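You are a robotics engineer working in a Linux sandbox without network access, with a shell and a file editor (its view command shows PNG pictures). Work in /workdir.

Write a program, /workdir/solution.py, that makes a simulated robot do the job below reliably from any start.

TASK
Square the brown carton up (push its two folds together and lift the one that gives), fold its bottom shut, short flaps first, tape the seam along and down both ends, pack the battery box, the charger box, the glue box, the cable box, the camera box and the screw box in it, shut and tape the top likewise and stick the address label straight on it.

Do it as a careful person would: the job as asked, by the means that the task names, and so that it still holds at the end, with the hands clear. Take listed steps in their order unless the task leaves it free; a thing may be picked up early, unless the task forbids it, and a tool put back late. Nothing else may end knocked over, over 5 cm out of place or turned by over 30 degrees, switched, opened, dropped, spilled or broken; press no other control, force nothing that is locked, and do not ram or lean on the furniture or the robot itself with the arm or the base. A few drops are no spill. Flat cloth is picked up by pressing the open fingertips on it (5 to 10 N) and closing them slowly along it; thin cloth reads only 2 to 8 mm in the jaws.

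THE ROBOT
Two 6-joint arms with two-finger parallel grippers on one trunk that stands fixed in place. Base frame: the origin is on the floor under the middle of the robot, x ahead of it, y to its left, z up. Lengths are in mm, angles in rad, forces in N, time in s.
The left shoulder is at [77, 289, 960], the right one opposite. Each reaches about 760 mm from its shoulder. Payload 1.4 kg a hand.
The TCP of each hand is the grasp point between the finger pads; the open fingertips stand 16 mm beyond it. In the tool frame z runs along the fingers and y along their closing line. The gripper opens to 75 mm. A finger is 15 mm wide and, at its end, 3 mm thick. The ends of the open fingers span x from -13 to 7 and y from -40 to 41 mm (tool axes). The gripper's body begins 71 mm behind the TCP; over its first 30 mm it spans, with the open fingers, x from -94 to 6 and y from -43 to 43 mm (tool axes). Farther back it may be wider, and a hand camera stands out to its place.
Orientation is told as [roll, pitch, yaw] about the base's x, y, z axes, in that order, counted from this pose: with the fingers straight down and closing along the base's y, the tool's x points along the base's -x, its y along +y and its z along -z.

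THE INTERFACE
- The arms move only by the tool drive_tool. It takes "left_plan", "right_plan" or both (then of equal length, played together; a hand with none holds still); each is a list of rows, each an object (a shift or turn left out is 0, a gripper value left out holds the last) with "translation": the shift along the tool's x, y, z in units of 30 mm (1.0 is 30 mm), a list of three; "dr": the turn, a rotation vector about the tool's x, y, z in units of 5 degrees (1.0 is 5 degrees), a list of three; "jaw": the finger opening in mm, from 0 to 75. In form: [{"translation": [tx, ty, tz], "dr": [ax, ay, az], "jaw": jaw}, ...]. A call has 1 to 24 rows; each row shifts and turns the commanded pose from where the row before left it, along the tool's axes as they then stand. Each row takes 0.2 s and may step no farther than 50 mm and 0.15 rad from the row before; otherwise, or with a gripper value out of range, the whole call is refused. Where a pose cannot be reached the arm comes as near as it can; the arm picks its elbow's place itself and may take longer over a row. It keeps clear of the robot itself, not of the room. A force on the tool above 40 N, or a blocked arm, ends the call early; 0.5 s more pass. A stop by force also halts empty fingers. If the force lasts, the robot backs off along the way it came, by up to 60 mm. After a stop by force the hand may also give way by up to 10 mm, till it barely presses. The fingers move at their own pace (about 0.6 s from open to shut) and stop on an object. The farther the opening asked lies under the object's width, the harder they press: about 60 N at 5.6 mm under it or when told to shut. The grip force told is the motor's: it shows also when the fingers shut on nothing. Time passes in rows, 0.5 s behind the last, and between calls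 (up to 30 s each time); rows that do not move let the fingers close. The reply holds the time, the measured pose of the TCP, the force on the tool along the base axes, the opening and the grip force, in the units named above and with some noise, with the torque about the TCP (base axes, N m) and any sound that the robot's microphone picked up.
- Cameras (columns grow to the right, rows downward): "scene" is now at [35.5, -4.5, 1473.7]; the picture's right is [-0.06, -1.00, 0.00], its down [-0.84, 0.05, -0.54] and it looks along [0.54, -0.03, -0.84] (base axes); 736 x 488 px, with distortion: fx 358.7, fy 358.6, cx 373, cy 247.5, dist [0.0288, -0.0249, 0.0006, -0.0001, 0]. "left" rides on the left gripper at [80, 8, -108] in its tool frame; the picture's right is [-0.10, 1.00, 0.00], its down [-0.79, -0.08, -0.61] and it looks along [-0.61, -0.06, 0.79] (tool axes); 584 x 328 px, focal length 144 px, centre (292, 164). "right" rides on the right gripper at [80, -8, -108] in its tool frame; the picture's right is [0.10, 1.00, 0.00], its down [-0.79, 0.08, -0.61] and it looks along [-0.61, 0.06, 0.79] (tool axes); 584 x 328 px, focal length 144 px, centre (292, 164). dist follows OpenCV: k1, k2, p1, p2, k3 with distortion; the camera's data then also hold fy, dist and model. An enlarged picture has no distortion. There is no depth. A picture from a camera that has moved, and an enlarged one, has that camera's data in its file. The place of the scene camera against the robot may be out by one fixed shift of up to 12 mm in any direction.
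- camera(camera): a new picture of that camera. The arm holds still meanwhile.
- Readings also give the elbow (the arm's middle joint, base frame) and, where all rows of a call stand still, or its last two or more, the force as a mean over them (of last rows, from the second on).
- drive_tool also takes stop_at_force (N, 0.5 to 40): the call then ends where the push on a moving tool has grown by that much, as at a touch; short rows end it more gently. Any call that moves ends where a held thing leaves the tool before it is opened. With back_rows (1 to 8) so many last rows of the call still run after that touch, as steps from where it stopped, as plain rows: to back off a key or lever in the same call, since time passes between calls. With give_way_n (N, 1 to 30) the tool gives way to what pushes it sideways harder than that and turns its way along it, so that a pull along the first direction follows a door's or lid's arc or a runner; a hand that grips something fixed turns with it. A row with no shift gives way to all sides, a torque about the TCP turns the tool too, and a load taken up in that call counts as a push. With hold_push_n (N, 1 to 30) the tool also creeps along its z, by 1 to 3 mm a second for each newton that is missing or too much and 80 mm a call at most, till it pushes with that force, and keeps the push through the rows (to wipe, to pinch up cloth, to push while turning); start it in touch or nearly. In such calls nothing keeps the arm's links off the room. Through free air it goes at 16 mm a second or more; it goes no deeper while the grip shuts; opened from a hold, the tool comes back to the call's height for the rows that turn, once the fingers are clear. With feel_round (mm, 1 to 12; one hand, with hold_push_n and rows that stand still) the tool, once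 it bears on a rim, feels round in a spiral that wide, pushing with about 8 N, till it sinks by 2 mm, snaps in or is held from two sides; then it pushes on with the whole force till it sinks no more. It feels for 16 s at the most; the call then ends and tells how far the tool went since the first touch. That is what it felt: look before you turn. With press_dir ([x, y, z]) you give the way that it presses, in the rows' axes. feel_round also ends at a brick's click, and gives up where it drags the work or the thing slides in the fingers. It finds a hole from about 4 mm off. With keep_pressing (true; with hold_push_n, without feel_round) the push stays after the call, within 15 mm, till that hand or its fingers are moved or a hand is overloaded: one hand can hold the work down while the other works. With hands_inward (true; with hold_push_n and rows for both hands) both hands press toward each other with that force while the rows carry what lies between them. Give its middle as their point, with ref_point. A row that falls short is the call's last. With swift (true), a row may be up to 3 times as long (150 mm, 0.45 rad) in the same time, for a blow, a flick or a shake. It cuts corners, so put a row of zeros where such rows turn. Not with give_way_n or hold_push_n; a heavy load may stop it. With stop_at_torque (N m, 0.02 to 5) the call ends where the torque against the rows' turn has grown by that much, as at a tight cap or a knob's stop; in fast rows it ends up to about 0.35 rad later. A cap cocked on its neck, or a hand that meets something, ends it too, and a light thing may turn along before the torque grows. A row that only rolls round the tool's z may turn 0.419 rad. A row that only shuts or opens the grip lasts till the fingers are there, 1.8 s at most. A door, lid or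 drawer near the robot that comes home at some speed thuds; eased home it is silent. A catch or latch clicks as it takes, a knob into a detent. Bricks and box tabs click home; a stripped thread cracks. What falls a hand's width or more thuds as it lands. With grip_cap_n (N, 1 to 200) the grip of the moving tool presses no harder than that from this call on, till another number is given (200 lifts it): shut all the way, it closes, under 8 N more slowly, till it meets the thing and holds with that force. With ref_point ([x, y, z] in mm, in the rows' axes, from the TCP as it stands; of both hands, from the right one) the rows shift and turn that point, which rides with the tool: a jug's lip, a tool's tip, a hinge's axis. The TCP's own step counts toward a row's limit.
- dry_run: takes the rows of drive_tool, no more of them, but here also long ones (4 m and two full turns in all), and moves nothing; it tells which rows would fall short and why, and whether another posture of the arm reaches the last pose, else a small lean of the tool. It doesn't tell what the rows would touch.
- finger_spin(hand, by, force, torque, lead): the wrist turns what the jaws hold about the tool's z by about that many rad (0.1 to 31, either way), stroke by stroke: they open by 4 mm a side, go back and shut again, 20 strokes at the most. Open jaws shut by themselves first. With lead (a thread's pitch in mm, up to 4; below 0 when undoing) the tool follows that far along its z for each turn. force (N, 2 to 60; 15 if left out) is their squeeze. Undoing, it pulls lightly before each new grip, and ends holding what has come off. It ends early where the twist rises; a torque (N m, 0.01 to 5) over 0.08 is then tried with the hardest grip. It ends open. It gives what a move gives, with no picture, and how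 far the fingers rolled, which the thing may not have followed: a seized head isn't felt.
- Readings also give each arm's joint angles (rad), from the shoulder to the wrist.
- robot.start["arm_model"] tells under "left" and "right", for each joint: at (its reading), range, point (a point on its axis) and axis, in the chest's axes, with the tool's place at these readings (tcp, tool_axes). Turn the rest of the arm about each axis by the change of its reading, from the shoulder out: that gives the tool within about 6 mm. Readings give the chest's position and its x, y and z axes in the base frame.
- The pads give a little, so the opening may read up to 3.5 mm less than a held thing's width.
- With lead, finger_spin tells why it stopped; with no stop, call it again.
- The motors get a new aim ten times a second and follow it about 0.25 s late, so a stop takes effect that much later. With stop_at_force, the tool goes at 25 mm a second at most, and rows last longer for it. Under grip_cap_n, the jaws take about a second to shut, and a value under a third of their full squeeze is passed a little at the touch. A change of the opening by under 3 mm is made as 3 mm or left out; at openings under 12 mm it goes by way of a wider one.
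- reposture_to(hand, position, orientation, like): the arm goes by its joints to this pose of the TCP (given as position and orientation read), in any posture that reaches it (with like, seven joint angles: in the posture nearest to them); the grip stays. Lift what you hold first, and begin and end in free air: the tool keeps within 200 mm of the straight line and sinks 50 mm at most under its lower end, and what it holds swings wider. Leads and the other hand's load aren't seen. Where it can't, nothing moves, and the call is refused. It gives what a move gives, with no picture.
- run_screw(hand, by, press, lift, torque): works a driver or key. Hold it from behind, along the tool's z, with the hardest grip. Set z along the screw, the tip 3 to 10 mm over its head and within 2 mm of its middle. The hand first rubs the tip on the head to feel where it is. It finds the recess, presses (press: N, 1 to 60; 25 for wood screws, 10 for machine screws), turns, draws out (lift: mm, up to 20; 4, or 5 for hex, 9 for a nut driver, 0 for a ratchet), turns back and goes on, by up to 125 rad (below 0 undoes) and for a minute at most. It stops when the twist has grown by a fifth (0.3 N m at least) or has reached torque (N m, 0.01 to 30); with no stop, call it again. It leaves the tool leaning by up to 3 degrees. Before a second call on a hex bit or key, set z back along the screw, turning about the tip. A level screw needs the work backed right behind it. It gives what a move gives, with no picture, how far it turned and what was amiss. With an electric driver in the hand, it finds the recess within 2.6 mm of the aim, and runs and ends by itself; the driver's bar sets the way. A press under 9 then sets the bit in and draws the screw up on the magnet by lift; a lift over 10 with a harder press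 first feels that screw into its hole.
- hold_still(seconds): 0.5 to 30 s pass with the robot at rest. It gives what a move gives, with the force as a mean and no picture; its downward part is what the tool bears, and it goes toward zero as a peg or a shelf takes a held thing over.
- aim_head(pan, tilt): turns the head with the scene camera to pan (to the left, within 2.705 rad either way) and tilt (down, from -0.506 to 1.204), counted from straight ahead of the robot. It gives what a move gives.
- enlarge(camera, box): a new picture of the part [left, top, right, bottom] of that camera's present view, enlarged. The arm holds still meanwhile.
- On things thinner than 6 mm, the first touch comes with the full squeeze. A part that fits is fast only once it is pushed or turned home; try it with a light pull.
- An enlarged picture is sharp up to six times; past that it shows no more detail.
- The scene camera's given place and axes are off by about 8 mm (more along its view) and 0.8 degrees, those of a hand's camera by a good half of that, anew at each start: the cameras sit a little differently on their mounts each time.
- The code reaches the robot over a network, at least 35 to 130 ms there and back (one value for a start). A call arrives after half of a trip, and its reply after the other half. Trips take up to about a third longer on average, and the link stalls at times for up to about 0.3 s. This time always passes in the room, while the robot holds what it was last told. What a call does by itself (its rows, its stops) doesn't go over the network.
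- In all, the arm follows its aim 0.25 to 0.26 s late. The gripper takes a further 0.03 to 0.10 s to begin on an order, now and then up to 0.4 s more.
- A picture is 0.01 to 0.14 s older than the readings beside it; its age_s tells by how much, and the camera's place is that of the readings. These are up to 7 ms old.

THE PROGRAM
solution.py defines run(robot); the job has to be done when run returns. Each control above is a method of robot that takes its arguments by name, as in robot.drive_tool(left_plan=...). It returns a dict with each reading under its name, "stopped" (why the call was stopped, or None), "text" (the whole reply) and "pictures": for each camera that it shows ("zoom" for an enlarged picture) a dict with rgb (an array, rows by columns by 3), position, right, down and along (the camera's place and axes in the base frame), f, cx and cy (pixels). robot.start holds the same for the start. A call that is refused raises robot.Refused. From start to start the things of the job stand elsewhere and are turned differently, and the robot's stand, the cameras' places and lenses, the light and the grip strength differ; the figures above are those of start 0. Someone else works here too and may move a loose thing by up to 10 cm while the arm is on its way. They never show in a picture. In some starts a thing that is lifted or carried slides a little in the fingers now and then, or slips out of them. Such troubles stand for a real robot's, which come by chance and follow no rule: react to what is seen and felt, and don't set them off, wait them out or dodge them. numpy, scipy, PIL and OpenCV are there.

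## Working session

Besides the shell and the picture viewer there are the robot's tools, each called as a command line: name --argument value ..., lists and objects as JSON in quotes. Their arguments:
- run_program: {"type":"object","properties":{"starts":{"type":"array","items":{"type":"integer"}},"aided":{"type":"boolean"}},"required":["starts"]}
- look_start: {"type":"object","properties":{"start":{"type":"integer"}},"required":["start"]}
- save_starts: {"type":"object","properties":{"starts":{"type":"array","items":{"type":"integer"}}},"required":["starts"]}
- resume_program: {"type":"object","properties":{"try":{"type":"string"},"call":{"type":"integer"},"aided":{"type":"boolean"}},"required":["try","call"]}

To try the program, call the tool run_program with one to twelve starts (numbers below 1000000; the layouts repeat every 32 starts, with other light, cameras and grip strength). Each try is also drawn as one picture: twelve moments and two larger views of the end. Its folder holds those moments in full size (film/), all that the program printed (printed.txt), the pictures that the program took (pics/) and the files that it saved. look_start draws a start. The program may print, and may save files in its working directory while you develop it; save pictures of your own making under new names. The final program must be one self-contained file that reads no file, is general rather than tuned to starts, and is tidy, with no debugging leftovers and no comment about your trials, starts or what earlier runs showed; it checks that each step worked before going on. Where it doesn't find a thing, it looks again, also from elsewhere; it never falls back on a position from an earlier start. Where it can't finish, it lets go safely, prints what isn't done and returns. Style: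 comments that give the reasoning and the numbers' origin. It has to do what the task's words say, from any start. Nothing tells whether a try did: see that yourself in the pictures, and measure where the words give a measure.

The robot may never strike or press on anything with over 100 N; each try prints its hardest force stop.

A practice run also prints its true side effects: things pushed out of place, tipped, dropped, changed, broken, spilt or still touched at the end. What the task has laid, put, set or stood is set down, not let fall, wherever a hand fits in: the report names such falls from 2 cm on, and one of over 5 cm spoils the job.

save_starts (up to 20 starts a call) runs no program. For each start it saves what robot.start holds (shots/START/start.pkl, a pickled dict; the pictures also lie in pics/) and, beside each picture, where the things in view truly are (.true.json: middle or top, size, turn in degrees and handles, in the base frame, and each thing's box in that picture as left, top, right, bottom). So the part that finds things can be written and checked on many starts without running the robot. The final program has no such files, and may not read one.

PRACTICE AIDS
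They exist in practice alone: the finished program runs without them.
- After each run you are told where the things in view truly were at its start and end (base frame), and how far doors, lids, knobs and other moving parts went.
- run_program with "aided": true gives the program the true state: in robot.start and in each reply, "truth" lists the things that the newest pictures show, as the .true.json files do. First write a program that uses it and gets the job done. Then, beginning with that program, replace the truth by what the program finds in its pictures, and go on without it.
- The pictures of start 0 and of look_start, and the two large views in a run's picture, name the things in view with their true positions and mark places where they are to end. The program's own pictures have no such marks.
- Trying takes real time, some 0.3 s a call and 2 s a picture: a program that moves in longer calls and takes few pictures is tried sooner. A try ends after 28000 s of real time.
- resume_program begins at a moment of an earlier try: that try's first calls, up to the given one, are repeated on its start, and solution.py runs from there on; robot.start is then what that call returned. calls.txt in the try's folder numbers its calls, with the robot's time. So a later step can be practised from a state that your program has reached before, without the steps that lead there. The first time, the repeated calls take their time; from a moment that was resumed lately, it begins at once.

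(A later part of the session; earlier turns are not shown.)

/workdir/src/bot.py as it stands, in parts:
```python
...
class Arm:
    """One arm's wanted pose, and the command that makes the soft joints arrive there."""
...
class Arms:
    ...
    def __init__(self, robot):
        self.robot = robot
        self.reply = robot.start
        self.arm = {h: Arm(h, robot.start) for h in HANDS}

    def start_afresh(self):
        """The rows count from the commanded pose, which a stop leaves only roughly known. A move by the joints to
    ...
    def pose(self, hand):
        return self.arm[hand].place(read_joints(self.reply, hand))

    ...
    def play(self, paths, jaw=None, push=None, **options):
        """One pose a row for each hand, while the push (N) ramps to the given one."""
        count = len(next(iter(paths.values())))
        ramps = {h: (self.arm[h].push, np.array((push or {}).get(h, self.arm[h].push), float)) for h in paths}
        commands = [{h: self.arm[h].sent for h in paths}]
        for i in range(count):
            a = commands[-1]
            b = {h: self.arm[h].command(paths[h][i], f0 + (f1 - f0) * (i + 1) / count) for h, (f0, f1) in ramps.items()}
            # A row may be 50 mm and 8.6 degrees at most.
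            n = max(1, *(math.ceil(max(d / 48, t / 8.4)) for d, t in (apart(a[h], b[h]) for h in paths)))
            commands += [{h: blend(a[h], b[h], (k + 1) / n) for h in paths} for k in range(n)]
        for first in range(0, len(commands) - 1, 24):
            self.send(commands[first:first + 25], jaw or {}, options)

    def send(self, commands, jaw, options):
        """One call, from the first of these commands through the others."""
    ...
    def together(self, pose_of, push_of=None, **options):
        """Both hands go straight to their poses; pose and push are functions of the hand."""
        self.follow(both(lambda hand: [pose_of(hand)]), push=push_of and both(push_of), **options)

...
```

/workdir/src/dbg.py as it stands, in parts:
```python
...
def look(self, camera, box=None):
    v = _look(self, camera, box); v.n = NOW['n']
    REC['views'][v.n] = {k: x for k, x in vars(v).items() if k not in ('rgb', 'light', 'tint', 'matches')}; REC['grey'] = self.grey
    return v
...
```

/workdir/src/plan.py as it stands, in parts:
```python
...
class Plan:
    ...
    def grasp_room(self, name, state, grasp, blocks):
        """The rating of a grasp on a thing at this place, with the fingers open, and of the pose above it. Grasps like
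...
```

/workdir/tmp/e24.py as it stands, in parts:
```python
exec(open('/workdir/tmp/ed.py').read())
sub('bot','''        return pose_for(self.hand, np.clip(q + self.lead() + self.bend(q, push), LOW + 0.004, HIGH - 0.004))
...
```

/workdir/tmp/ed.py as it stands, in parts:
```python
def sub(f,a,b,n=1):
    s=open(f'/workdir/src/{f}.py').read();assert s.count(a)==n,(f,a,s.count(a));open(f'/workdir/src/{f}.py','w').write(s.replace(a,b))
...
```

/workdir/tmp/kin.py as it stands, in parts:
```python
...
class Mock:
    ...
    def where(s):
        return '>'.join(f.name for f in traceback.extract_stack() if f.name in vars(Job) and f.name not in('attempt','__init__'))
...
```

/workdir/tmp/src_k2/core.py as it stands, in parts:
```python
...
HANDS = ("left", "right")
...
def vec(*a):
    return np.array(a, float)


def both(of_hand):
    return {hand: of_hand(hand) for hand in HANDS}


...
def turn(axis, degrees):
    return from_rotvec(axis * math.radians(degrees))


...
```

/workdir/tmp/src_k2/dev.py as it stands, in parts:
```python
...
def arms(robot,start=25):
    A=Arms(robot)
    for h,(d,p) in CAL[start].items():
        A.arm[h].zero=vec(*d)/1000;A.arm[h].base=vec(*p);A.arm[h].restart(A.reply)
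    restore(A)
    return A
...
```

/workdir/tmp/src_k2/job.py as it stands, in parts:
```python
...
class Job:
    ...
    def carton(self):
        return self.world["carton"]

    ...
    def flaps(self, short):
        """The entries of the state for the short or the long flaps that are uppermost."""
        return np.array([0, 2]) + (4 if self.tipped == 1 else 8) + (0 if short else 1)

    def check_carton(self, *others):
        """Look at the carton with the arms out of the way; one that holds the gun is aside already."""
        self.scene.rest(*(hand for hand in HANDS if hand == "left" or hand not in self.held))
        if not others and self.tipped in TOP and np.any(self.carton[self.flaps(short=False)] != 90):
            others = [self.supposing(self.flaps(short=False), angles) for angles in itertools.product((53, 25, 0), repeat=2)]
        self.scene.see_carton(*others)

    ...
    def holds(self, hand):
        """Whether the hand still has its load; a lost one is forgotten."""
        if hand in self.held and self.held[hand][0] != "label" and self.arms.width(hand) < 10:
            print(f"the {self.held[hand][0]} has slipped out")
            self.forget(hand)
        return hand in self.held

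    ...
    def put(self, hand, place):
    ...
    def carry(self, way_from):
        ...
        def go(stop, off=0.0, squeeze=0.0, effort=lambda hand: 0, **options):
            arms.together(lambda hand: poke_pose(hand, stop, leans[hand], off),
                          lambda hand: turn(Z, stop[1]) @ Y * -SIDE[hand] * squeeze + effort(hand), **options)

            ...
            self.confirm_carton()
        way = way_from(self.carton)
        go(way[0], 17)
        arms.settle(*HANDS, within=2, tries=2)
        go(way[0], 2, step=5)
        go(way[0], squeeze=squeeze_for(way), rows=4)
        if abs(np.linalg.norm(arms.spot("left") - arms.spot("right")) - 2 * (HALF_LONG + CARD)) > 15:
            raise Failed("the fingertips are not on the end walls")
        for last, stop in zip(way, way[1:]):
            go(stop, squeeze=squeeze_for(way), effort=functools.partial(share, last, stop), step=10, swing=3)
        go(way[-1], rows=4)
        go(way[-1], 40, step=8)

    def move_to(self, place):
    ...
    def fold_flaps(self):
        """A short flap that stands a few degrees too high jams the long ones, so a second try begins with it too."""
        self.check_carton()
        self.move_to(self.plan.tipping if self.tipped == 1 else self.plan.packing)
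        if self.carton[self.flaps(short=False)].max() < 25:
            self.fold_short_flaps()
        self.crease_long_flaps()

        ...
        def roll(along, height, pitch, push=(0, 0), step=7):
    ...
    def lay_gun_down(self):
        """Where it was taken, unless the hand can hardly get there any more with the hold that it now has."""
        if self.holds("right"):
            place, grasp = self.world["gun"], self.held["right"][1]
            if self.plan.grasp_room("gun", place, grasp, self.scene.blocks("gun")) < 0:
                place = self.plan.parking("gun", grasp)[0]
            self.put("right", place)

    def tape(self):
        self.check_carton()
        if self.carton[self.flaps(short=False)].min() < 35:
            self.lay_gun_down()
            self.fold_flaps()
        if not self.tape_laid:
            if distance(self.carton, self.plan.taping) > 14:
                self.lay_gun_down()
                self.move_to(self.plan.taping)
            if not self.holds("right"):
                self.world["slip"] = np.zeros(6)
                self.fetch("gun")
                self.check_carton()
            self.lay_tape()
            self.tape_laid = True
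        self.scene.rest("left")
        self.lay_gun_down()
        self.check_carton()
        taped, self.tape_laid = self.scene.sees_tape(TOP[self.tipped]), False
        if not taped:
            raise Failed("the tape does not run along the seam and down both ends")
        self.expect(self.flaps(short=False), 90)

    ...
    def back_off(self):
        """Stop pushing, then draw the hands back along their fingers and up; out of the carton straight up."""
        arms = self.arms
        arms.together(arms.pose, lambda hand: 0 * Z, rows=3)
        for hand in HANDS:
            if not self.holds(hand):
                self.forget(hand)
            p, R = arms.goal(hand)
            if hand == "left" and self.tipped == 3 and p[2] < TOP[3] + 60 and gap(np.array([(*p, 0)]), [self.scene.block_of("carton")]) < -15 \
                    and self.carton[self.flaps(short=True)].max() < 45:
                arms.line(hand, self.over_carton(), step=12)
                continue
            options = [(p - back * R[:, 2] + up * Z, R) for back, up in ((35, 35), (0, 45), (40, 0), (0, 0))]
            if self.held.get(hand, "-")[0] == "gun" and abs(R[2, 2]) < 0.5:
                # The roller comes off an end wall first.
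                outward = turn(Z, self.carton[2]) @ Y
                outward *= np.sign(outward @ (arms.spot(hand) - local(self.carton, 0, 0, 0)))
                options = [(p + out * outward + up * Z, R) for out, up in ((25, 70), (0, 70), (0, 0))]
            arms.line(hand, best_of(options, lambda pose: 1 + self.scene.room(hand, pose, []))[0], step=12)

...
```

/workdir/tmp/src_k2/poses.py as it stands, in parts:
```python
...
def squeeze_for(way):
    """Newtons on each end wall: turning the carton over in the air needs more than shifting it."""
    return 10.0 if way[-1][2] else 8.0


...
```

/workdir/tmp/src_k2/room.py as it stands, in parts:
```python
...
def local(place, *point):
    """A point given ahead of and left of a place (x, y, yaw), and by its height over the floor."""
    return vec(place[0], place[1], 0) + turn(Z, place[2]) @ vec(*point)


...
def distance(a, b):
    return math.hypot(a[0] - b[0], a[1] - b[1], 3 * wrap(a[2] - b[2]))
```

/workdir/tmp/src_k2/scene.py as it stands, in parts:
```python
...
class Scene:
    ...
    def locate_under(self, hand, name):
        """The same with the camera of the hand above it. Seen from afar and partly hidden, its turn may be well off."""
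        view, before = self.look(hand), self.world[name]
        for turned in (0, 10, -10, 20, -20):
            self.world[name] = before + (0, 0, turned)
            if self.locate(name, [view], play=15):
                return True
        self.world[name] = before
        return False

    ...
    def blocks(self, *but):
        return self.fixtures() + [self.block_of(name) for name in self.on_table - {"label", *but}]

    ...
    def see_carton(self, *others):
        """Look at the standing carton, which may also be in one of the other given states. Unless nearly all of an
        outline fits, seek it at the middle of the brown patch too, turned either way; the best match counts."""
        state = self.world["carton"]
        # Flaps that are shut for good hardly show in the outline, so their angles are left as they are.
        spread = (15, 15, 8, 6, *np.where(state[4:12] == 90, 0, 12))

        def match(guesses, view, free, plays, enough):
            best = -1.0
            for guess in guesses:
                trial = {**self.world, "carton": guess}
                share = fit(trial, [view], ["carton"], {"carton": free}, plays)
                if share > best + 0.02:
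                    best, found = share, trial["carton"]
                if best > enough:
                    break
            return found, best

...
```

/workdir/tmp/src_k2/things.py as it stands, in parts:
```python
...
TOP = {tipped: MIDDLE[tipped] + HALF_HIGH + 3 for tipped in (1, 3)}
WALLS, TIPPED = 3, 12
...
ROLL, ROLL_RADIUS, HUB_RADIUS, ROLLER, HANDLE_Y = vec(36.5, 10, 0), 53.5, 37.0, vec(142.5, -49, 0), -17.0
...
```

```bash
cd /workdir && F='s/  +/ /g; s/\[ /[/g; s/(lb|rb|lw|rw|lt|rt|fb|bb|ft|bt|bw)=[-0-9]+ //g; s/\| roller.*//'; sed -n 440,458p runs/099_start14/log.txt | sed -E "$F" | cut -c1-150; echo ...; sed -n 805,900p runs/099_start14/log.txt | grep '>\|FIT gun\|EXC' | sed -E "$F" | cut -c1-150
```

```text
[367 672] m8 r:[282 17 874] lag[2 -4 -2] P[0 0 0] w22 
[368 674] m10 r:[282 18 982] lag[2 -5 3] P[0 0 0] w22 snap 
[369 676] m5 l:[430 -18 959] lag[0 0 2] P[0 0 0] w0 
[370 681] m22 l:[154 541 981] lag[-3 1 3] P[0 0 0] w0 
[370 681] > put right [300.5 -734. 5.2]
[371 688] m24 r:[274 -143 995] lag[173 -627 -171] P[0 0 0] w22 
[372 694] m24 r:[410 -213 1014] lag[37 -557 -190] P[0 0 0] w22 
[373 699] m24 r:[457 -624 1045] lag[-10 -146 -221] P[0 0 0] w22 
[374 702] m14 r:[445 -776 830] lag[1 7 -6] P[0 0 0] w22 
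[375 704] m4 r:[450 -779 801] lag[-3 9 -18] P[0 0 0] w22 
[376 705] m1 r:[452 -776 799] lag[-5 6 -16] P[0 0 0] w22 
[377 706] m1 r:[452 -776 798] lag[-5 6 -15] P[0 0 0] w22 
[378 707] m4 r:[453 -776 785] lag[-6 6 -18] P[0 0 0] w22 
[381 710] m1 r:[246 -761 746] lag[0 0 0] P[0 0 0] w38 
[381 710] EXC put Failed('a move was cut short (stopped in row 1 (right hand): the force on the tool passed its limit at 40 N (the readings are from a
[381 710] EXC tape Failed('a move was cut short (stopped in row 1 (right hand): the force on the tool passed its limit at 40 N (the readings are from 
[381 710] > back_off
[382 711] m3 l:[154 540 981] lag[0 0 0] P[0 0 0] w0 r:[246 -761 746] lag[0 0 0] P[0 0 0] w38 
[383 713] m4 l:[154 539 1025] lag[0 1 1] P[0 0 0] w0 
...
[692 1269] > tape
[693 1269] > carry
[713 1304] FIT gun 0.76 [713] [313.3 -722.9 -17.5] | true [334.0, -736.0, 769.0] 6.0 tilt 0 @713
[713 1304] > park gun
[713 1304] > take gun
[715 1307] FIT gun 0.29 [715] [320.4 -727.8 -18.3] | true [334.0, -736.0, 769.0] 6.0 tilt 0 @715
[715 1307] FIT gun 0.29 [715] [320.5 -734.6 -8.3] | true [334.0, -736.0, 769.0] 6.0 tilt 0 @715
[715 1307] FIT gun 0.25 [715] [321.1 -722.8 -27. ] | true [334.0, -736.0, 769.0] 6.0 tilt 0 @715
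[715 1307] FIT gun 0.29 [715] [321.1 -738.3 -2.9] | true [334.0, -736.0, 769.0] 6.0 tilt 0 @715
[715 1307] FIT gun 0.25 [715] [322.7 -718.1 -35.4] | true [334.0, -736.0, 769.0] 6.0 tilt 0 @715
[719 1311] FIT gun 0.77 [719] [313.5 -729.6 -7.4] | true [334.0, -736.0, 769.0] 6.0 tilt 0 @719
[719 1311] > take gun
[721 1314] FIT gun 0.25 [721] [322.5 -732.8 -8.1] | true [334.0, -736.0, 769.0] 6.0 tilt 0 @721
[721 1314] FIT gun 0.32 [721] [324.1 -738.7 1. ] | true [334.0, -736.0, 769.0] 6.0 tilt 0 @721
[721 1314] FIT gun 0.23 [721] [322.6 -727.6 -16.8] | true [334.0, -736.0, 769.0] 6.0 tilt 0 @721
[721 1314] FIT gun 0.49 [721] [313.8 -742.9 7.2] | true [334.0, -736.0, 769.0] 6.0 tilt 0 @721
[721 1314] FIT gun 0.24 [721] [323.2 -721.8 -26.1] | true [334.0, -736.0, 769.0] 6.0 tilt 0 @721
[725 1318] FIT gun 0.75 [725] [313.2 -723.2 -17.2] | true [334.0, -736.0, 769.0] 6.0 tilt 0 @725
[725 1318] > take gun
[727 1322] FIT gun 0.30 [727] [320.3 -728.7 -18.1] | true [334.0, -736.0, 769.0] 6.0 tilt 0 @727
[727 1322] FIT gun 0.32 [727] [320.7 -735.4 -8.4] | true [334.0, -736.0, 769.0] 6.0 tilt 0 @727
[727 1322] FIT gun 0.26 [727] [321. -723.4 -26.8] | true [334.0, -736.0, 769.0] 6.0 tilt 0 @727
[727 1322] FIT gun 0.31 [727] [321.3 -738.8 -2.9] | true [334.0, -736.0, 769.0] 6.0 tilt 0 @727
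[727 1322] FIT gun 0.25 [727] [322.8 -717.8 -36.2] | true [334.0, -736.0, 769.0] 6.0 tilt 0 @727
[731 1326] FIT gun 0.76 [731] [313.3 -723. -17.4] | true [334.0, -736.0, 769.0] 6.0 tilt 0 @731
[731 1326] > take gun
[733 1329] FIT gun 0.26 [733] [321.2 -729.4 -18.6] | true [334.0, -736.0, 769.0] 6.0 tilt 0 @733
[733 1329] FIT gun 0.28 [733] [321.5 -735.9 -8.4] | true [334.0, -736.0, 769.0] 6.0 tilt 0 @733
[733 1329] FIT gun 0.25 [733] [322. -723.7 -27. ] | true [334.0, -736.0, 769.0] 6.0 tilt 0 @733
[733 1329] FIT gun 0.29 [733] [321.9 -739.3 -2.6] | true [334.0, -736.0, 769.0] 6.0 tilt 0 @733
[733 1329] FIT gun 0.23 [733] [323.6 -718.1 -36.5] | true [334.0, -736.0, 769.0] 6.0 tilt 0 @733
[737 1333] FIT gun 0.75 [737] [313.3 -722.8 -17.7] | true [334.0, -736.0, 769.0] 6.0 tilt 0 @737
[737 1333] > take gun
[739 1337] FIT gun 0.26 [739] [321.7 -727.6 -18.5] | true [334.0, -736.0, 769.0] 6.0 tilt 0 @739
[739 1337] FIT gun 0.28 [739] [322.1 -734.9 -7.8] | true [334.0, -736.0, 769.0] 6.0 tilt 0 @739
[739 1337] FIT gun 0.27 [739] [322.6 -722.5 -27.4] | true [334.0, -736.0, 769.0] 6.0 tilt 0 @739
[739 1337] FIT gun 0.30 [739] [323.2 -740.6 1.8] | true [334.0, -736.0, 769.0] 6.0 tilt 0 @739
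[739 1337] FIT gun 0.24 [739] [323.9 -716.7 -35.9] | true [334.0, -736.0, 769.0] 6.0 tilt 0 @739
[743 1340] FIT gun 0.75 [743] [313.3 -723.2 -17.1] | true [334.0, -736.0, 769.0] 6.0 tilt 0 @743
[743 1340] > take gun
[745 1344] FIT gun 0.28 [745] [320.5 -728.2 -17.9] | true [334.0, -736.0, 769.0] 6.0 tilt 0 @745
[745 1344] FIT gun 0.30 [745] [321. -735.4 -6.9] | true [334.0, -736.0, 769.0] 6.0 tilt 0 @745
[745 1344] FIT gun 0.22 [745] [321.2 -722.6 -26.7] | true [334.0, -736.0, 769.0] 6.0 tilt 0 @745
[745 1344] FIT gun 0.30 [745] [322.1 -740.2 0.7] | true [334.0, -736.0, 769.0] 6.0 tilt 0 @745
[745 1344] FIT gun 0.26 [745] [322.6 -717.6 -35.2] | true [334.0, -736.0, 769.0] 6.0 tilt 0 @745
[749 1348] FIT gun 0.75 [749] [313.3 -723. -17.4] | true [334.0, -736.0, 769.0] 6.0 tilt 0 @749
[749 1348] EXC park Failed('the gun could not be picked up')
[749 1348] EXC tape Failed('the gun could not be picked up')
[749 1348] > back_off
[752 1354] > tape
[755 1356] > park gun
[755 1356] > take gun
[757 1358] FIT gun 0.26 [757] [322.5 -727.8 -18.3] | true [334.0, -736.0, 769.0] 6.0 tilt 0 @757
[757 1358] FIT gun 0.31 [757] [322.8 -735.2 -7.3] | true [334.0, -736.0, 769.0] 6.0 tilt 0 @757
[757 1358] FIT gun 0.24 [757] [323.1 -722.5 -26.9] | true [334.0, -736.0, 769.0] 6.0 tilt 0 @757
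[757 1358] FIT gun 0.32 [757] [323.9 -740.6 1.1] | true [334.0, -736.0, 769.0] 6.0 tilt 0 @757
[757 1358] FIT gun 0.25 [757] [324.7 -717.9 -35.4] | true [334.0, -736.0, 769.0] 6.0 tilt 0 @757
[761 1362] FIT gun 0.77 [761] [313.3 -723.1 -17.2] | true [334.0, -736.0, 769.0] 6.0 tilt 0 @761
```

```bash
cd /workdir && cat src/find.py src/see.py; cat tmp/rf.py
```

```text
# ---------------------------------------------------------------- finding things that may be anywhere

CELL = 3.0
# The table is 700 deep; its last part lies in the wall's shadow and holds nothing.
TABLE_USED = 620.0
GRID = np.stack(np.meshgrid(np.arange(120, 1100, CELL), np.arange(-1000, 650, CELL), 0.0, indexing="ij"), -1)[:, :, 0]


def from_above(view, world, image, height):
    """The image as it would look from straight above, if all in it lay at this height."""
    return np.nan_to_num(lookup(image.astype(np.float32), view.pixels(GRID + height * Z, world)))


def over_table(world):
    return np.all((GRID[..., :2] > world["table"][0]) & (GRID[..., :2] < world["table"][1]), axis=2)


def paint(canvas, corners, grow=0):
    """Fill the convex hull of corners (column, row), grown by so many cells."""
    hull = cv2.convexHull(np.round(corners).astype(np.int32))
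    cv2.fillConvexPoly(canvas, hull, 1)
    if grow:
        cv2.polylines(canvas, [hull], True, 1, 2 * grow)


def patches(mask, least):
    """The cells of each patch of at least so many square mm, the largest first."""
    count, number, stats, _ = cv2.connectedComponentsWithStats(mask.astype(np.uint8))
    areas = stats[:, cv2.CC_STAT_AREA] * CELL ** 2
    return [GRID[number == k][:, :2] for k in sorted(range(1, count), key=lambda k: -areas[k]) if areas[k] > least]


def find_table(view, world):
    """Near right and far left corner. The table stands square to the robot and is bluer than floor and wall."""
    warmth = cv2.GaussianBlur(view.tint[..., 0] - view.tint[..., 1], (0, 0), 1)
    mask = from_above(view, world, (warmth < 0.045) & (view.light > 0.6), TABLE) > 0.5
    found = patches(cv2.morphologyEx(mask.astype(np.uint8), cv2.MORPH_OPEN, np.ones((11, 11))), 250 ** 2)
    if not found:
        raise Failed("the table is not in sight")
    x, y = np.vstack(found).T
    near = np.percentile([x[y == line].min() for line in np.unique(y)], 30)
    spans = np.array([(y[x == line].min(), y[x == line].max()) for line in np.unique(x)])
    return np.array([(near, np.percentile(spans[:, 0], 30)), (near + TABLE_USED, np.percentile(spans[:, 1], 60))])


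def find_board(view, world):
    """Middle (x, y) and yaw of the instruction board's foot: the longest side of the white patch that faces the robot."""
    white = over_table(world) & (from_above(view, world, view.likeliest("white"), TABLE) > 0.4)
    found = patches(cv2.morphologyEx(white.astype(np.uint8), cv2.MORPH_CLOSE, np.ones((4, 4))), 130 ** 2)
    if not found:
        raise Failed("the instruction board is not in sight")
    hull = cv2.approxPolyDP(cv2.convexHull(found[0].astype(np.float32)), 8, True)[:, 0].astype(float)
    a, b = max(zip(hull, np.roll(hull, -1, 0)), key=lambda side: side[0][1] - side[1][1])
    return vec(*(a + b) / 2, heading(a - b) - 90)


def search(view, world, name, known):
    """Slide and turn a thing's shape over the table to where its colours fill it and end at its outline; what
    the known things cover is left out. Gives that place and a score of at most 1."""
    def shape(yaw):
        return shape_of(name, 0, 0, yaw, *world[name][3:])

    covered = np.zeros(view.light.shape, np.uint8)
    for _, points in sum((view.shape(other, world) for other in known), []):
        corners = view.pixels(points, world)
        if np.all(np.abs(corners) < 5000):
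            paint(covered, corners, 1)
    parts = shape(0)
    maps = {material: from_above(view, world, view.likeliest(material) * (1 - covered), points[:, 2].mean()) for material, points in parts}
    half = int(max(np.linalg.norm(points[:, :2], axis=1).max() for _, points in parts) / CELL) + 6
    allowed, best = over_table(world), (None, -1.0)
    for yaw in range(-90, 270 if name == "gun" else 90, 5 if name == "carton" else 10):
        score = 0
        for material, image in maps.items():
            inner, outer = np.zeros((2, 2 * half + 1, 2 * half + 1), np.float32)
            for points in (points for kind, points in shape(yaw) if kind == material):
                paint(inner, points[:, 1::-1] / CELL + half)
                paint(outer, points[:, 1::-1] / CELL + half, 5)
            rim = outer - inner
            score = score + cv2.filter2D(image, -1, inner / inner.sum() - 0.8 * rim / rim.sum()) * allowed / len(maps)
        if score.max() > best[1]:
            best = vec(*GRID[np.unravel_index(score.argmax(), score.shape)][:2], yaw), float(score.max())
    return best


# ---------------------------------------------------------------- seeing

# Share of red and of blue in each material, after dividing by the table's grey; that takes out the
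# camera's colour cast and the light. The white things are told by their brightness instead.
TINTS = {"card": (0.29, -0.29), "battery": (-0.19, -0.08), "glue": (0.03, 0.23), "cable": (-0.33, 0.39),
         "camera": (0.68, -0.37), "screw": (0.43, -0.58), "red": (0.72, -0.39), "tape": (0.5, -0.46)}

# How large the unknown errors may be (mm, degrees). The scene camera: shift and turn. An arm: the zeros
# of its joints and a shift. A hand's camera: shift and turn on its mount.
ERRORS = {"scene": vec(12, 12, 12, 0.8, 0.8, 0.8),
          **{hand: vec(0.4, 0.4, 0.7, 2.5, 1.3, 2, 10, 4, 3) for hand in HANDS},
          **{hand + " camera": vec(3, 3, 7, 0.3, 0.3, 0.3) for hand in HANDS}}


def moved(pose, error):
    """A pose shifted and turned along its own axes."""
    return pose[0] + pose[1] @ error[:3], pose[1] @ from_rotvec(np.radians(error[3:]))


def gun_in_hand(slip):
    """The gun's pose in the tool frame, after it has slipped so much from the taping grip."""
    return compose(moved((np.zeros(3), np.eye(3)), slip), inverse(TAPE_GRIP))


def lookup(image, pixels):
    """The image between its pixels (whose middles lie at half numbers); NaN outside."""
    flat = (pixels.reshape(-1, pixels.shape[-2], 2) - 0.5).astype(np.float32)
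    found = cv2.remap(image, flat[..., 0], flat[..., 1], cv2.INTER_LINEAR, borderValue=(np.nan,) * 4)
    return found.reshape(pixels.shape[:-1] + image.shape[2:])


class View:
    """One picture, and where things fall in it. world holds the states of things and the errors."""

    def __init__(self, picture, camera, reading):
        self.name, self.rgb = camera, picture["rgb"].astype(np.float32)
        self.pose = np.array(picture["position"]), np.column_stack([picture[k] for k in ("right", "down", "along")])
        self.focal, self.centre = vec(picture["f"], picture.get("fy", picture["f"])), vec(picture["cx"], picture["cy"])
        self.dist = picture.get("dist", np.zeros(5))
        self.q = {hand: read_joints(reading, hand) for hand in HANDS}
        if camera in HANDS:
            p, R = read_pose(reading, camera)
            self.mount = R.T @ (self.pose[0] - p), R.T @ self.pose[1]

    def camera(self, world):
        if self.name not in HANDS:
            return moved(self.pose, world["scene"])
        return moved(compose(self.tool(self.name, world), self.mount), world[self.name + " camera"])

    def tool(self, hand, world):
        p, R = pose_for(hand, self.q[hand] + np.radians(world[hand][:6]))
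        return p + world[hand][6:], R

    def shape(self, name, world):
        if name == "fingers":
            return finger_shape(self.tool(self.name, world))
        if name == "slip":
            return gun_shape(compose(self.tool("right", world), gun_in_hand(world["slip"])))
        return shape_of(name, *world[name])

    def pixels(self, points, world):
        """NaN for points behind the lens."""
        p, axes = self.camera(world)
        seen = (points - p) @ axes
        flat = seen[..., :2] / np.where(seen[..., 2:] > 15, seen[..., 2:], np.nan)
        k1, k2, p1, p2, k3 = self.dist
        r2 = np.minimum((flat ** 2).sum(-1, keepdims=True), 2.0)
        skew = 2 * (flat @ vec(p2, p1))[..., None] * flat + r2 * vec(p2, p1)
        return (flat * (1 + r2 * (k1 + r2 * (k2 + r2 * k3))) + skew) * self.focal + self.centre

    def table_grey(self, world):
        """The commonest colour among the nearly neutral ones where the table must be."""
        spots = np.array([[(x, y, TABLE) for x in range(360, 700, 8)] for y in range(-560, 320, 8)])
        colours = lookup(self.rgb, np.nan_to_num(self.pixels(spots, world), nan=-9)).reshape(-1, 3)
        colours = colours[np.ptp(colours, axis=1) < 0.25 * colours.mean(1)]
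        grey = np.median(colours, axis=0)
        return np.median(colours[np.abs(colours / grey - 1).max(1) < 0.3], axis=0)

    def balance(self, grey):
        relative = cv2.GaussianBlur(self.rgb, (0, 0), 0.6) / grey.astype(np.float32)
        self.light = relative.mean(2)
        self.tint = (relative[..., ::2] - self.light[..., None]) / (self.light[..., None] + 0.02)
        self.matches = {}

    def hide(self, balls, world):
        """Leave out what these balls cover."""
        p, axes = self.camera(world)
        radii = (balls[:, 3] + 8) * self.focal[0] / ((balls[:, :3] - p) @ axes[:, 2])
        cover = np.zeros(self.light.shape, np.uint8)
        for middle, radius in zip(self.pixels(balls[:, :3], world), radii):
            if np.all(np.abs(middle) < 5000):
                cv2.circle(cover, tuple(map(int, middle)), int(radius), 1, -1)
        self.light[cover > 0] = self.tint[cover > 0] = np.nan

    def match(self, material):
        """1 where the picture has that material's colour, 0 on the table; NaN on the black gripper."""
        if material not in self.matches:
            if material == "red":
                # Red and blue together are short of green: that tells the gun's hub from its orange roll.
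                like = np.clip((self.tint.sum(2) - 0.07) / 0.2, 0, 1) * (self.tint[..., 0] > 0.2)
                like[self.light < 0.27] = np.nan
            elif material in TINTS:
                tint = np.float32(TINTS[material])
                like = np.clip(1 - np.linalg.norm(self.tint - tint, axis=2) / np.linalg.norm(tint), 0, 0.8) / 0.8
                like[self.light < 0.27] = np.nan
            elif material == "black":
                like = np.clip((0.85 - self.light) / 0.5, 0, 1)
            else:
                # White is about 1.6 times as bright as what lies round it, in a shadow too.
                like = np.log(np.clip(self.light, 0.5, 2)) / math.log(1.6)
            self.matches[material] = like.astype(np.float32)
        return self.matches[material]

    def likeliest(self, material):
        """Its match, but only where no material of a truly different colour fits better."""
        if material == "white":
            return np.clip((self.light - 1.1) / 0.45, 0, 1) * (np.linalg.norm(self.tint, axis=2) < 0.2)
        off = {other: np.linalg.norm(self.tint - np.float32(tint), axis=2) for other, tint in TINTS.items()}
        return np.nan_to_num(self.match(material)) * (off[material] < np.min(list(off.values()), axis=0) + 0.04)

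    def outline(self, shape, world):
        """Points on the silhouette of a shape made of convex parts: their weights on the shape's corners,
        their pixels, the outward normals and the part that each belongs to."""
        corners = self.pixels(np.vstack([points for _, points in shape]), world)
        cover, rows, first = np.zeros(self.rgb.shape[:2], np.uint8), [], 0
        materials = [material for material, _ in shape]
        for part, (material, points) in enumerate(shape):
            own = corners[first:first + len(points)]
            if np.all(np.abs(own) < 5000):
                hull = first + cv2.convexHull(own.astype(np.float32), returnPoints=False)[:, 0]
                cv2.fillConvexPoly(cover, np.round((corners[hull] - 0.5) * 16).astype(np.int32), 1 + materials.index(material), shift=4)
                for a, b in zip(hull, np.roll(hull, -1)):
                    step = corners[b] - corners[a]
                    count = min(int(np.linalg.norm(step) / 3), 24)
                    rows += [(a, b, (k + 0.5) / count, *unit(vec(step[1], -step[0])), part) for k in range(count)]
            first += len(points)
        rows = np.array(rows).reshape(-1, 6)
        mix = np.eye(first)[rows[:, 0].astype(int)] * (1 - rows[:, 2:3]) + np.eye(first)[rows[:, 1].astype(int)] * rows[:, 2:3]
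        at, normal = self.pixels(mix @ np.vstack([points for _, points in shape]), world), rows[:, 3:5]
        part = rows[:, 5].astype(int)
        outside = lookup(cover.astype(np.float32), (at + 2.5 * normal)[None])[0] if len(rows) else np.zeros(0)
        free = np.abs(outside - [1 + materials.index(materials[k]) for k in part]) > 0.9
        return mix[free], at[free], normal[free], part[free]

    def contrast(self, shape, part, at, normal):
        """How much more like its part's material the picture is just inside each point than just outside."""
        found = np.full(at.shape[:-1], np.nan, np.float32)
        for material in {material for material, _ in shape}:
            own = np.array([shape[k][0] == material for k in part], bool)
            if own.any():
                image, here, across = self.match(material), at[:, own], normal[own]
                found[:, own] = sum(lookup(image, here - d * across) - lookup(image, here + d * across) for d in (0.7, 1.8)) / 2
        return found

    def edges(self, shape, world, play):
        """Where the silhouette truly is: shifted as a whole by up to play mm, then point by point across.
        Gives the corner weights, normals and pixels of the points found, and how many could be expected."""
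        mix, at, normal, part = self.outline(shape, world)
        if len(at) < 8:
            return mix[:0], normal[:0], at[:0], len(at)
        p, axes = self.camera(world)
        reach_px = min(play * self.focal[0] / max((shape[0][1].mean(0) - p) @ axes[:, 2], 60), 90)
        if reach_px > 4:
            steps = np.linspace(-reach_px, reach_px, 2 * int(reach_px / 2) + 1)
            shifts, few = np.array(list(itertools.product(steps, steps))), slice(None, None, 1 + len(at) // 120)
            score = np.nan_to_num(self.contrast(shape, part[few], at[few] + shifts[:, None], normal[few])).mean(1)
            at = at + shifts[np.argmax(score * (1 - 0.15 * np.linalg.norm(shifts, axis=1) / reach_px))]
        across = np.arange(-1, 1.01, 1 / 12) * np.clip(reach_px / 2, 3, 12)
        strength = self.contrast(shape, part, at + across[:, None, None] * normal, normal)
        lit, strength = np.isfinite(strength[len(across) // 2]), np.nan_to_num(strength)
        best = strength.argmax(0)
        peak = np.maximum(strength - 0.6 * strength.max(0), 0) * (np.abs(across[:, None] - across[best]) < 2.5)
        good = (strength.max(0) > 0.3) & (best > 0) & (best < len(across) - 1)
        offset = (across @ peak)[good] / peak.sum(0)[good]
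        return mix[good], normal[good], at[good] + offset[:, None] * normal[good], max(np.sum(lit | good), len(at) / 3)


def fit(world, views, names, free, plays):
    """Adjust the free entries of world, each within about the given spreads, till the named shapes' silhouettes
    lie on the pictures' edges; once for each of the narrowing plays. Gives the share of the outline in view that
    was found."""
    spread = np.concatenate([np.pad(free[key], (0, len(world[key]) - len(free[key]))) for key in free])
    expected = np.concatenate([world[key] * (key not in ERRORS) for key in free])
    state = np.concatenate([world[key] for key in free])
    cuts, loose = np.cumsum([len(world[key]) for key in free])[:-1], np.flatnonzero(spread)

    def shapes(view, world):
        return [view.shape(name, world) for name in names if name != "fingers" or view.name in HANDS]

    def misses(state):
        trial = {**world, **dict(zip(free, np.split(state, cuts)))}
        corners = [np.vstack([points for _, points in sum(shapes(view, trial), [])]) for view in views]
        return np.concatenate([((view.pixels(mix @ own, trial) - at) * normal).sum(1)
                               for view, own, (mix, normal, at) in zip(views, corners, targets)])

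    for play in plays:
        found = [[view.edges(shape, world, play) for shape in shapes(view, world)] for view in views]
        targets = [(block_diag(*[f[0] for f in row]), *(np.vstack([f[k] for f in row]) for k in (1, 2))) for row in found]
        if sum(len(at) for _, _, at in targets) < 8:
            return 0.0
        for _ in range(3):
            miss = np.nan_to_num(misses(state), nan=99.0)
            slopes = np.nan_to_num([(misses(state + np.eye(len(state))[k] * 0.01) - miss) * 100 * spread[k] for k in loose]).T
            # Neighbouring points err together, so each counts as if it were 3 px unsure; outliers fade out.
            weight = 1 / (1 + (miss / max(0.7, 2 * np.median(np.abs(miss)))) ** 2) / 3 ** 2
            slopes = np.where(miss[:, None] == 99.0, 0, slopes)
            pull = slopes.T @ (weight * miss) + (state - expected)[loose] / spread[loose]
            state[loose] -= spread[loose] * np.linalg.solve(slopes.T @ (weight[:, None] * slopes) + np.eye(len(loose)), pull)
        world.update(zip(free, np.split(state.copy(), cuts)))
    return float(np.sum(np.abs(miss) < 2) / sum(f[3] for row in found for f in row))
"""rf.py RUN:CALL ... : redo the recorded fits at those calls with the present code, and draw them"""
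exec(open('/workdir/tmp/v2.py').read())
import glob
def rec(run):
    d=glob.glob(f'/workdir/runs/{run}*')[0];return d,pickle.load(open(d+'/rec.pkl','rb'))
def view_of(d,R,n):
    v=View.__new__(View);vars(v).update(R['views'][n]);f=sorted((x for x in glob.glob(f'{d}/pics/*.png') if '/000_' not in x),key=lambda x:int(x.split('/')[-1].split('_')[0]))[list(R['views']).index(n)]
    v.rgb=cv2.imread(f)[:,:,::-1].astype(np.float32);v.balance(R['grey'][v.name]);return v
def drawfit(v,names,w,s=1):
    im=cv2.resize(v.rgb[:,:,::-1].astype(np.uint8),None,fx=s,fy=s,interpolation=cv2.INTER_CUBIC)
    for n in names:
        if n=='fingers' and v.name=='scene': continue
        sh=v.shape(n,w)
        for p in v.outline(sh,w)[1]:
            if np.isfinite(p).all() and abs(p).max()<5000: cv2.circle(im,(int(p[0]*s),int(p[1]*s)),1,(255,0,255),-1)
        for p in v.edges(sh,w,4)[2]: cv2.circle(im,(int(p[0]*s),int(p[1]*s)),1,(0,255,0),-1)
    return im
def tile(ims,cols=2,W=760):
    ims=[cv2.resize(im,(W,int(im.shape[0]*W/im.shape[1])),interpolation=cv2.INTER_AREA) for im in ims];ims+=[ims[0]*0]*(-len(ims)%cols);rows=[]
    for i in range(0,len(ims),cols):
        H=max(im.shape[0] for im in ims[i:i+cols]);rows.append(np.hstack([np.pad(im,((0,H-im.shape[0]),(0,0),(0,0))) for im in ims[i:i+cols]]))
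    cv2.imwrite('/workdir/tmp/t.png',np.vstack(rows))
if __name__=='__main__':
    ims=[]
    for a in sys.argv[1:]:
        run,n=a.split(':');d,R=rec(run)
        _,w,vs,names,free,plays,share,after=[f for f in R['fits'] if f[0]==int(n)][0]
        V=[view_of(d,R,k) for k in vs];sh=fit(w,V,names,free,plays);print(a,names,'%.2f was %.2f'%(sh,share),[w[k] for k in free])
        ims+=[drawfit(v,names,w,2) for v in V]
    tile(ims,2 if len(ims)<5 else 3,560 if len(ims)<5 else 420)
```

```bash
cd /workdir && OMP_NUM_THREADS=1 python3 -W ignore tmp/rf.py 099_start14:713 099_start14:715 099_start14:721 | cut -c1-200; grep -n 'gun \[' runs/099_start14/log.txt | head -3 | cut -c1-200; grep 'FIT gun' runs/099_start14/log.txt | awk '$5>0.5 || $4>0.5' | cut -c1-130 | uniq -f3 | tail -12
```

```text
099_start14:713 ['gun'] 0.58 was 0.76 [array([ 313.3, -722.9,  -17.5])]
099_start14:715 ['gun'] 0.29 was 0.29 [array([ 320.4, -727.8,  -18.3])]
099_start14:721 ['gun'] 0.25 was 0.25 [array([ 322.5, -732.8,   -8.1])]
39:[ 42   81] gun [ 380.5 -674.4    2.9] [399.0, -673.0, 769.0] 5.0 tilt 0 @42
[763 1366]    FIT gun 0.27 [763] [ 322.8 -719.9  -36.2] | true [334.0, -736.0, 769.0] 6.0 tilt 0 @763
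[767 1369]    FIT gun 0.78 [767] [ 313.5 -729.5   -7.5] | true [334.0, -736.0, 769.0] 6.0 tilt 0 @767
[769 1373]    FIT gun 0.28 [769] [ 322.3 -733.1   -8.5] | true [334.0, -736.0, 769.0] 6.0 tilt 0 @769
[769 1373]    FIT gun 0.35 [769] [ 324.1 -740.2    2. ] | true [334.0, -736.0, 769.0] 6.0 tilt 0 @769
[769 1373]    FIT gun 0.26 [769] [ 322.3 -727.4  -17.2] | true [334.0, -736.0, 769.0] 6.0 tilt 0 @769
[769 1373]    FIT gun 0.61 [769] [ 314.4 -742.5    6.8] | true [334.0, -736.0, 769.0] 6.0 tilt 0 @769
[772 1380]    FIT gun 0.61 [772] [ 312.5 -743.3    6.3] | true [334.0, -736.0, 769.0] 6.0 tilt 0 @772
[788 1398]    FIT gun 0.58 [788] [ 301.4 -730.9    5.5] | true [324.0, -724.0, 769.0] 5.0 tilt 0 @788
[790 1399]   FIT gun 0.64 [790] [ 301.8 -731.2    5.2] | true [324.0, -724.0, 769.0] 5.0 tilt 0 @790
[859 1524]   FIT gun 0.59 [859] [ 301.7 -732.     6.3] | true [322.0, -726.0, 769.0] 6.0 tilt 0 @859
[933 1652]   FIT gun 0.62 [933] [ 302.8 -733.1    5.5] | true [322.0, -726.0, 769.0] 6.0 tilt 0 @933
[950 1671]   FIT gun 0.68 [950] [ 388.4 -676.6    1.9] | true [400.0, -668.0, 769.0] 3.0 tilt 0 @950
```

View /workdir/tmp/t.png

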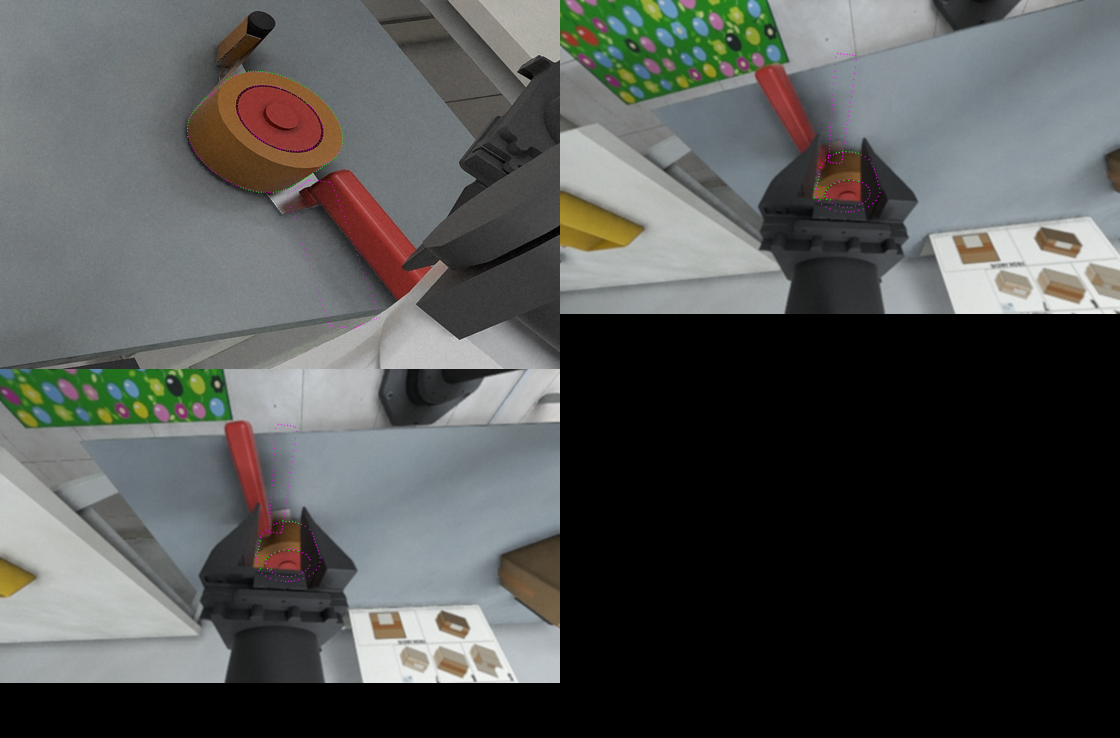

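```bash
cd /workdir && cat tmp/ed.py && cat src/things.py && cat > tmp/e1.py <<'E'
exec(open('/workdir/tmp/ed.py').read())
sub('job','''        if not others and self.tipped in TOP and np.any(self.carton[self.flaps(short=False)] != 90):
''','''        if not others and self.tipped in TOP and self.shut(short=True) and not self.shut(short=False):
''')
sub('job','''    def check_carton(self, *others):
''','''    def shut(self, short):
        """Flaps that are known to be shut for good have exactly 90 degrees."""
        return np.all(self.carton[self.flaps(short)] == 90)

    def check_carton(self, *others):
''')
sub('job','''        if self.carton[self.flaps(short=False)].max() < 25:
            self.fold_short''','''        if not self.shut(short=True) or self.carton[self.flaps(short=False)].max() < 25:
            self.fold_short''')
sub('job','''        if self.carton[self.flaps(short=False)].min() < 35:
            self.lay_gun_down()
            self.fold_flaps()
        if not self.tape_laid:
            if distance(self.carton, self.plan.taping) > 14:
                self.lay_gun_down()
                self.move_to(self.plan.taping)
''','''        if not self.tape_laid:
            if distance(self.carton, self.plan.taping) > 14:
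                self.lay_gun_down()
                self.move_to(self.plan.taping)
            if self.carton[self.flaps(short=False)].min() < 35:
                self.lay_gun_down()
                self.fold_flaps()
                self.move_to(self.plan.taping)
''')
sub('job','''            if self.holds("right"):
                self.put("right", self.gun_home)
''','''            if self.holds("right") and self.plan.grasp_room("gun", self.gun_home, self.held["right"][1], self.scene.blocks("gun")) > -0.8:
                self.put("right", self.gun_home)
            self.lay_gun_down()
''')
sub('job','''        for last, stop in zip(way, way[1:]):
            go(stop, squeeze=squeeze_for(way), effort=functools.partial(share, last, stop), step=10, swing=3)
        go(way[-1], rows=4)
''','''        # An arm that pauses far behind its command may be taken for blocked, and would then let go.
        with arms.without_pause():
            for last, stop in zip(way, way[1:]):
                go(stop, squeeze=squeeze_for(way), effort=functools.partial(share, last, stop), step=18, rows=3)
            go(way[-1], rows=3)
''')
sub('job','''        arms.together(arms.pose, lambda hand: 0 * Z, rows=3)
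''','''        arms.play(both(lambda hand: [arms.pose(hand)] * 3), push=both(lambda hand: 0 * Z))
''')
sub('bot','''        self.arm = {h: Arm(h, robot.start) for h in HANDS}
''','''        self.arm = {h: Arm(h, robot.start) for h in HANDS}
        self.waiting = None
''')
sub('bot','''        commands = [{h: self.arm[h].sent for h in paths}]
''','''        commands = self.waiting or [{h: self.arm[h].sent for h in paths}]
''')
sub('bot','''        for first in range(0, len(commands) - 1, 24):
            self.send(commands[first:first + 25], jaw or {}, options)
''','''        if not self.waiting:
            self.send_all(commands, jaw or {}, options)

    @contextlib.contextmanager
    def without_pause(self):
        """The moves of both hands that are made within are sent together."""
        commands = self.waiting = [both(lambda hand: self.arm[hand].sent)]
        try:
            yield
        finally:
            self.waiting = None
        self.send_all(commands, {}, {})

    def send_all(self, commands, jaw, options):
        for first in range(0, len(commands) - 1, 24):
            self.send(commands[first:first + 25], jaw, options)
''')
sub('scene','''        # Flaps that are shut for good hardly show in the outline, so their angles are left as they are.
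        spread = (15, 15, 8, 6, *np.where(state[4:12] == 90, 0, 12))
''','''        # Only the uppermost flaps move, and these only till they are shut for good.
        uppermost = np.repeat([round(state[TIPPED]) == tipped for tipped in (1, 3)], 4)
        spread = (15, 15, 8, 6, *12 * (uppermost & (state[4:12] != 90)))
''')
sub('scene','share > best + 0.02','share > best + 0.03')
sub('scene','''        """The same with the camera of the hand above it. Seen from afar and partly hidden, its turn may be well off."""
        view, before = self.look(hand), self.world[name]
        for turned in (0, 10, -10, 20, -20):
            self.world[name] = before + (0, 0, turned)
''','''        """The same with the camera of the hand above it. Seen from afar and partly hidden, its turn may be well off;
        the gun's about its roll."""
        view, before, pivot = self.look(hand), self.world[name], ROLL * (name == "gun")
        for turned in (0, 10, -10, 20, -20, 30, -30, 40, -40):
            self.world[name] = vec(*(local(before, *pivot) - turn(Z, before[2] + turned) @ pivot)[:2], before[2] + turned)
''')
E
python3 tmp/e1.py
```

```text
def sub(f,a,b,n=1):
    s=open(f'/workdir/src/{f}.py').read();assert s.count(a)==n,(f,a,s.count(a));open(f'/workdir/src/{f}.py','w').write(s.replace(a,b))
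def between(f,a,b,new):
    s=open(f'/workdir/src/{f}.py').read();i=s.index(a);j=s.index(b,i+1);open(f'/workdir/src/{f}.py','w').write(s[:i]+new+s[j:])


# ---------------------------------------------------------------- the things' shapes

CORNERS = np.array(list(itertools.product((0, 1), repeat=3)), float)
# Length, width and height, in the order of packing.
BOXES = {"battery": (88, 52, 18), "charger": (72, 46, 34), "glue": (104, 30, 26),
         "cable": (84, 44, 24), "camera": (56, 42, 22), "screw": (58, 38, 20)}
# The carton: half its inner length and width, half a wall's height, flap length and card thickness.
HALF_LONG, HALF_WIDE, HALF_HIGH, FLAP, CARD = 120.0, 85.0, 51.0, 86.0, 3.6
# Height of the walls' middle when it rests on a long wall, the open top flaps, the other wall, the bottom.
MIDDLE = TABLE + vec(HALF_WIDE + CARD, HALF_HIGH + FLAP - 1, HALF_WIDE + CARD, HALF_HIGH + 1.5)
# Height of the shut flaps when the carton is upside down, and when it is upright.
TOP = {tipped: MIDDLE[tipped] + HALF_HIGH + 3 for tipped in (1, 3)}
WALLS, TIPPED = 3, 12
CARTON_WEIGHT, BOX_WEIGHT = 1.5, 0.8
BOARD, BOARD_LEAN = (420.0, 297.0), 25.0
# The label juts 22 mm from its feeder. The fingertips take the first 12, and it stays straight for 26 beyond them.
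LABEL, LABEL_HEIGHT, LABEL_GRIP, LABEL_STIFF = (114.0, 76.0), 815.0, -45.0, 26.0
# The tape gun, seen from above with the handle toward -x, from the middle of its bounding box.
ROLL, ROLL_RADIUS, HUB_RADIUS, ROLLER, HANDLE_Y = vec(36.5, 10, 0), 53.5, 37.0, vec(142.5, -49, 0), -17.0
GUN_HEIGHT, GUN_WEIGHT, GUN_BALANCE = TABLE + 29, 4.4, vec(20, 0, 0)
# Where the fingers hold it, in its own frame. Only with the camera toward the gun's head does the arm reach the whole seam.
CARRY_POINT = vec(-70, HANDLE_Y, 0)
TAPE_GRIP = vec(-55, HANDLE_Y, 0), leaning(0, 0, 0, 180)


def block(low, high):
    return np.asarray(low, float) + CORNERS * np.subtract(high, low)


def on_table(state, height):
    """The pose of a thing whose state begins with x, y and yaw."""
    return vec(state[0], state[1], height), turn(Z, state[2])


def placed(parts, pose):
    return [part @ pose[1].T + pose[0] for part in parts]


def material_of(box):
    return "white" if box == "charger" else box


def box_shape(name, state):
    """The white box shows against the table by its bright top alone, the others by their colour."""
    (length, width, height), material = BOXES[name], material_of(name)
    foot = height if material == "white" else 0
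    part = block((-length / 2, -width / 2, foot), (length / 2, width / 2, height))
    return [(material, p) for p in placed([part], on_table(state, TABLE))]


def label_shape(state):
    """The state is x, y, yaw and height."""
    half = vec(*LABEL, 0) / 2
    return [("white", p) for p in placed([block(-half, half)], on_table(state, state[3]))]


def board_shape(state):
    half = BOARD[0] / 2
    foot, K = on_table(state, TABLE)
    return [("white", p) for p in placed([block((0, -half, 0), (3, half, BOARD[1]))], (foot, K @ turn(Y, BOARD_LEAN)))]


def gun_shape(pose):
    ring = np.array([(cos(a), sin(a), 0) for a in range(0, 360, 12)])
    roll, hub = np.vstack([ROLL + ROLL_RADIUS * ring + z * Z for z in (-24.5, 24.5)]), ROLL + HUB_RADIUS * ring + 24.5 * Z
    handle = block((-150, HANDLE_Y - 9.6, -16), (-22, HANDLE_Y + 9.6, 13.5))
    return list(zip(("tape", "red", "red"), placed([roll, hub, handle], pose)))


def finger_shape(pose):
    """The shut fingers as their own camera sees them: half widths along the tool's z, on the side toward it."""
    rungs = np.array([[(7, y, z), (7, -y, z)] for y, z in ((1.2, 10.1), (6.2, -16.5), (22.9, -56.7))])
    return [("black", p) for p in placed([np.vstack(rungs[:2]), np.vstack(rungs[1:])], pose)]


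def carton_shape(state):
    """The state is x, y, yaw, the angle of the walls (0 flat, 90 square) and the flaps' angles (0 open,
    90 shut): left, back, right and front at the bottom, then at the top. The carton begins lying on its
    front wall, bottom toward -x; the last entry tells how often it has been tipped away from the robot."""
    tipped = round(state[TIPPED])
    lean = 2 * HALF_WIDE * vec(0, -cos(state[3]), sin(state[3]))
    hinges = [vec(0, HALF_LONG, -HALF_WIDE), vec(0, HALF_LONG, -HALF_WIDE) + lean,
              vec(0, -HALF_LONG, -HALF_WIDE) + lean, vec(0, -HALF_LONG, -HALF_WIDE)]
    parts = []
    for side in range(4):
        start, run = hinges[side], hinges[(side + 1) % 4] - hinges[side]
        along = unit(run)
        out, high = np.cross(along, X), HALF_HIGH - (4 if side % 2 == 0 else 0)
        parts.append(start - high * X + CORNERS @ [2 * high * X, run, CARD * out])
        for end, angle in ((-1, state[4 + side]), (1, state[8 + side])):
            edge, face = end * cos(angle) * X - sin(angle) * out, end * sin(angle) * X + cos(angle) * out
            root = start + 3 * along + end * high * X + CARD / 2 * (out - face)
            parts.append(root + CORNERS @ [FLAP * edge, run - 6 * along, CARD * face])
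    middle, K = on_table(state, MIDDLE[tipped])
    return [("card", p) for p in placed(parts, (middle, K @ turn(Y, 90 * tipped)))]


@functools.lru_cache(64)
def shape_of(name, *state):
    if name in BOXES:
        return box_shape(name, state)
    if name == "gun":
        return gun_shape(on_table(state, GUN_HEIGHT))
    return {"carton": carton_shape, "label": label_shape, "board": board_shape}[name](state)
```

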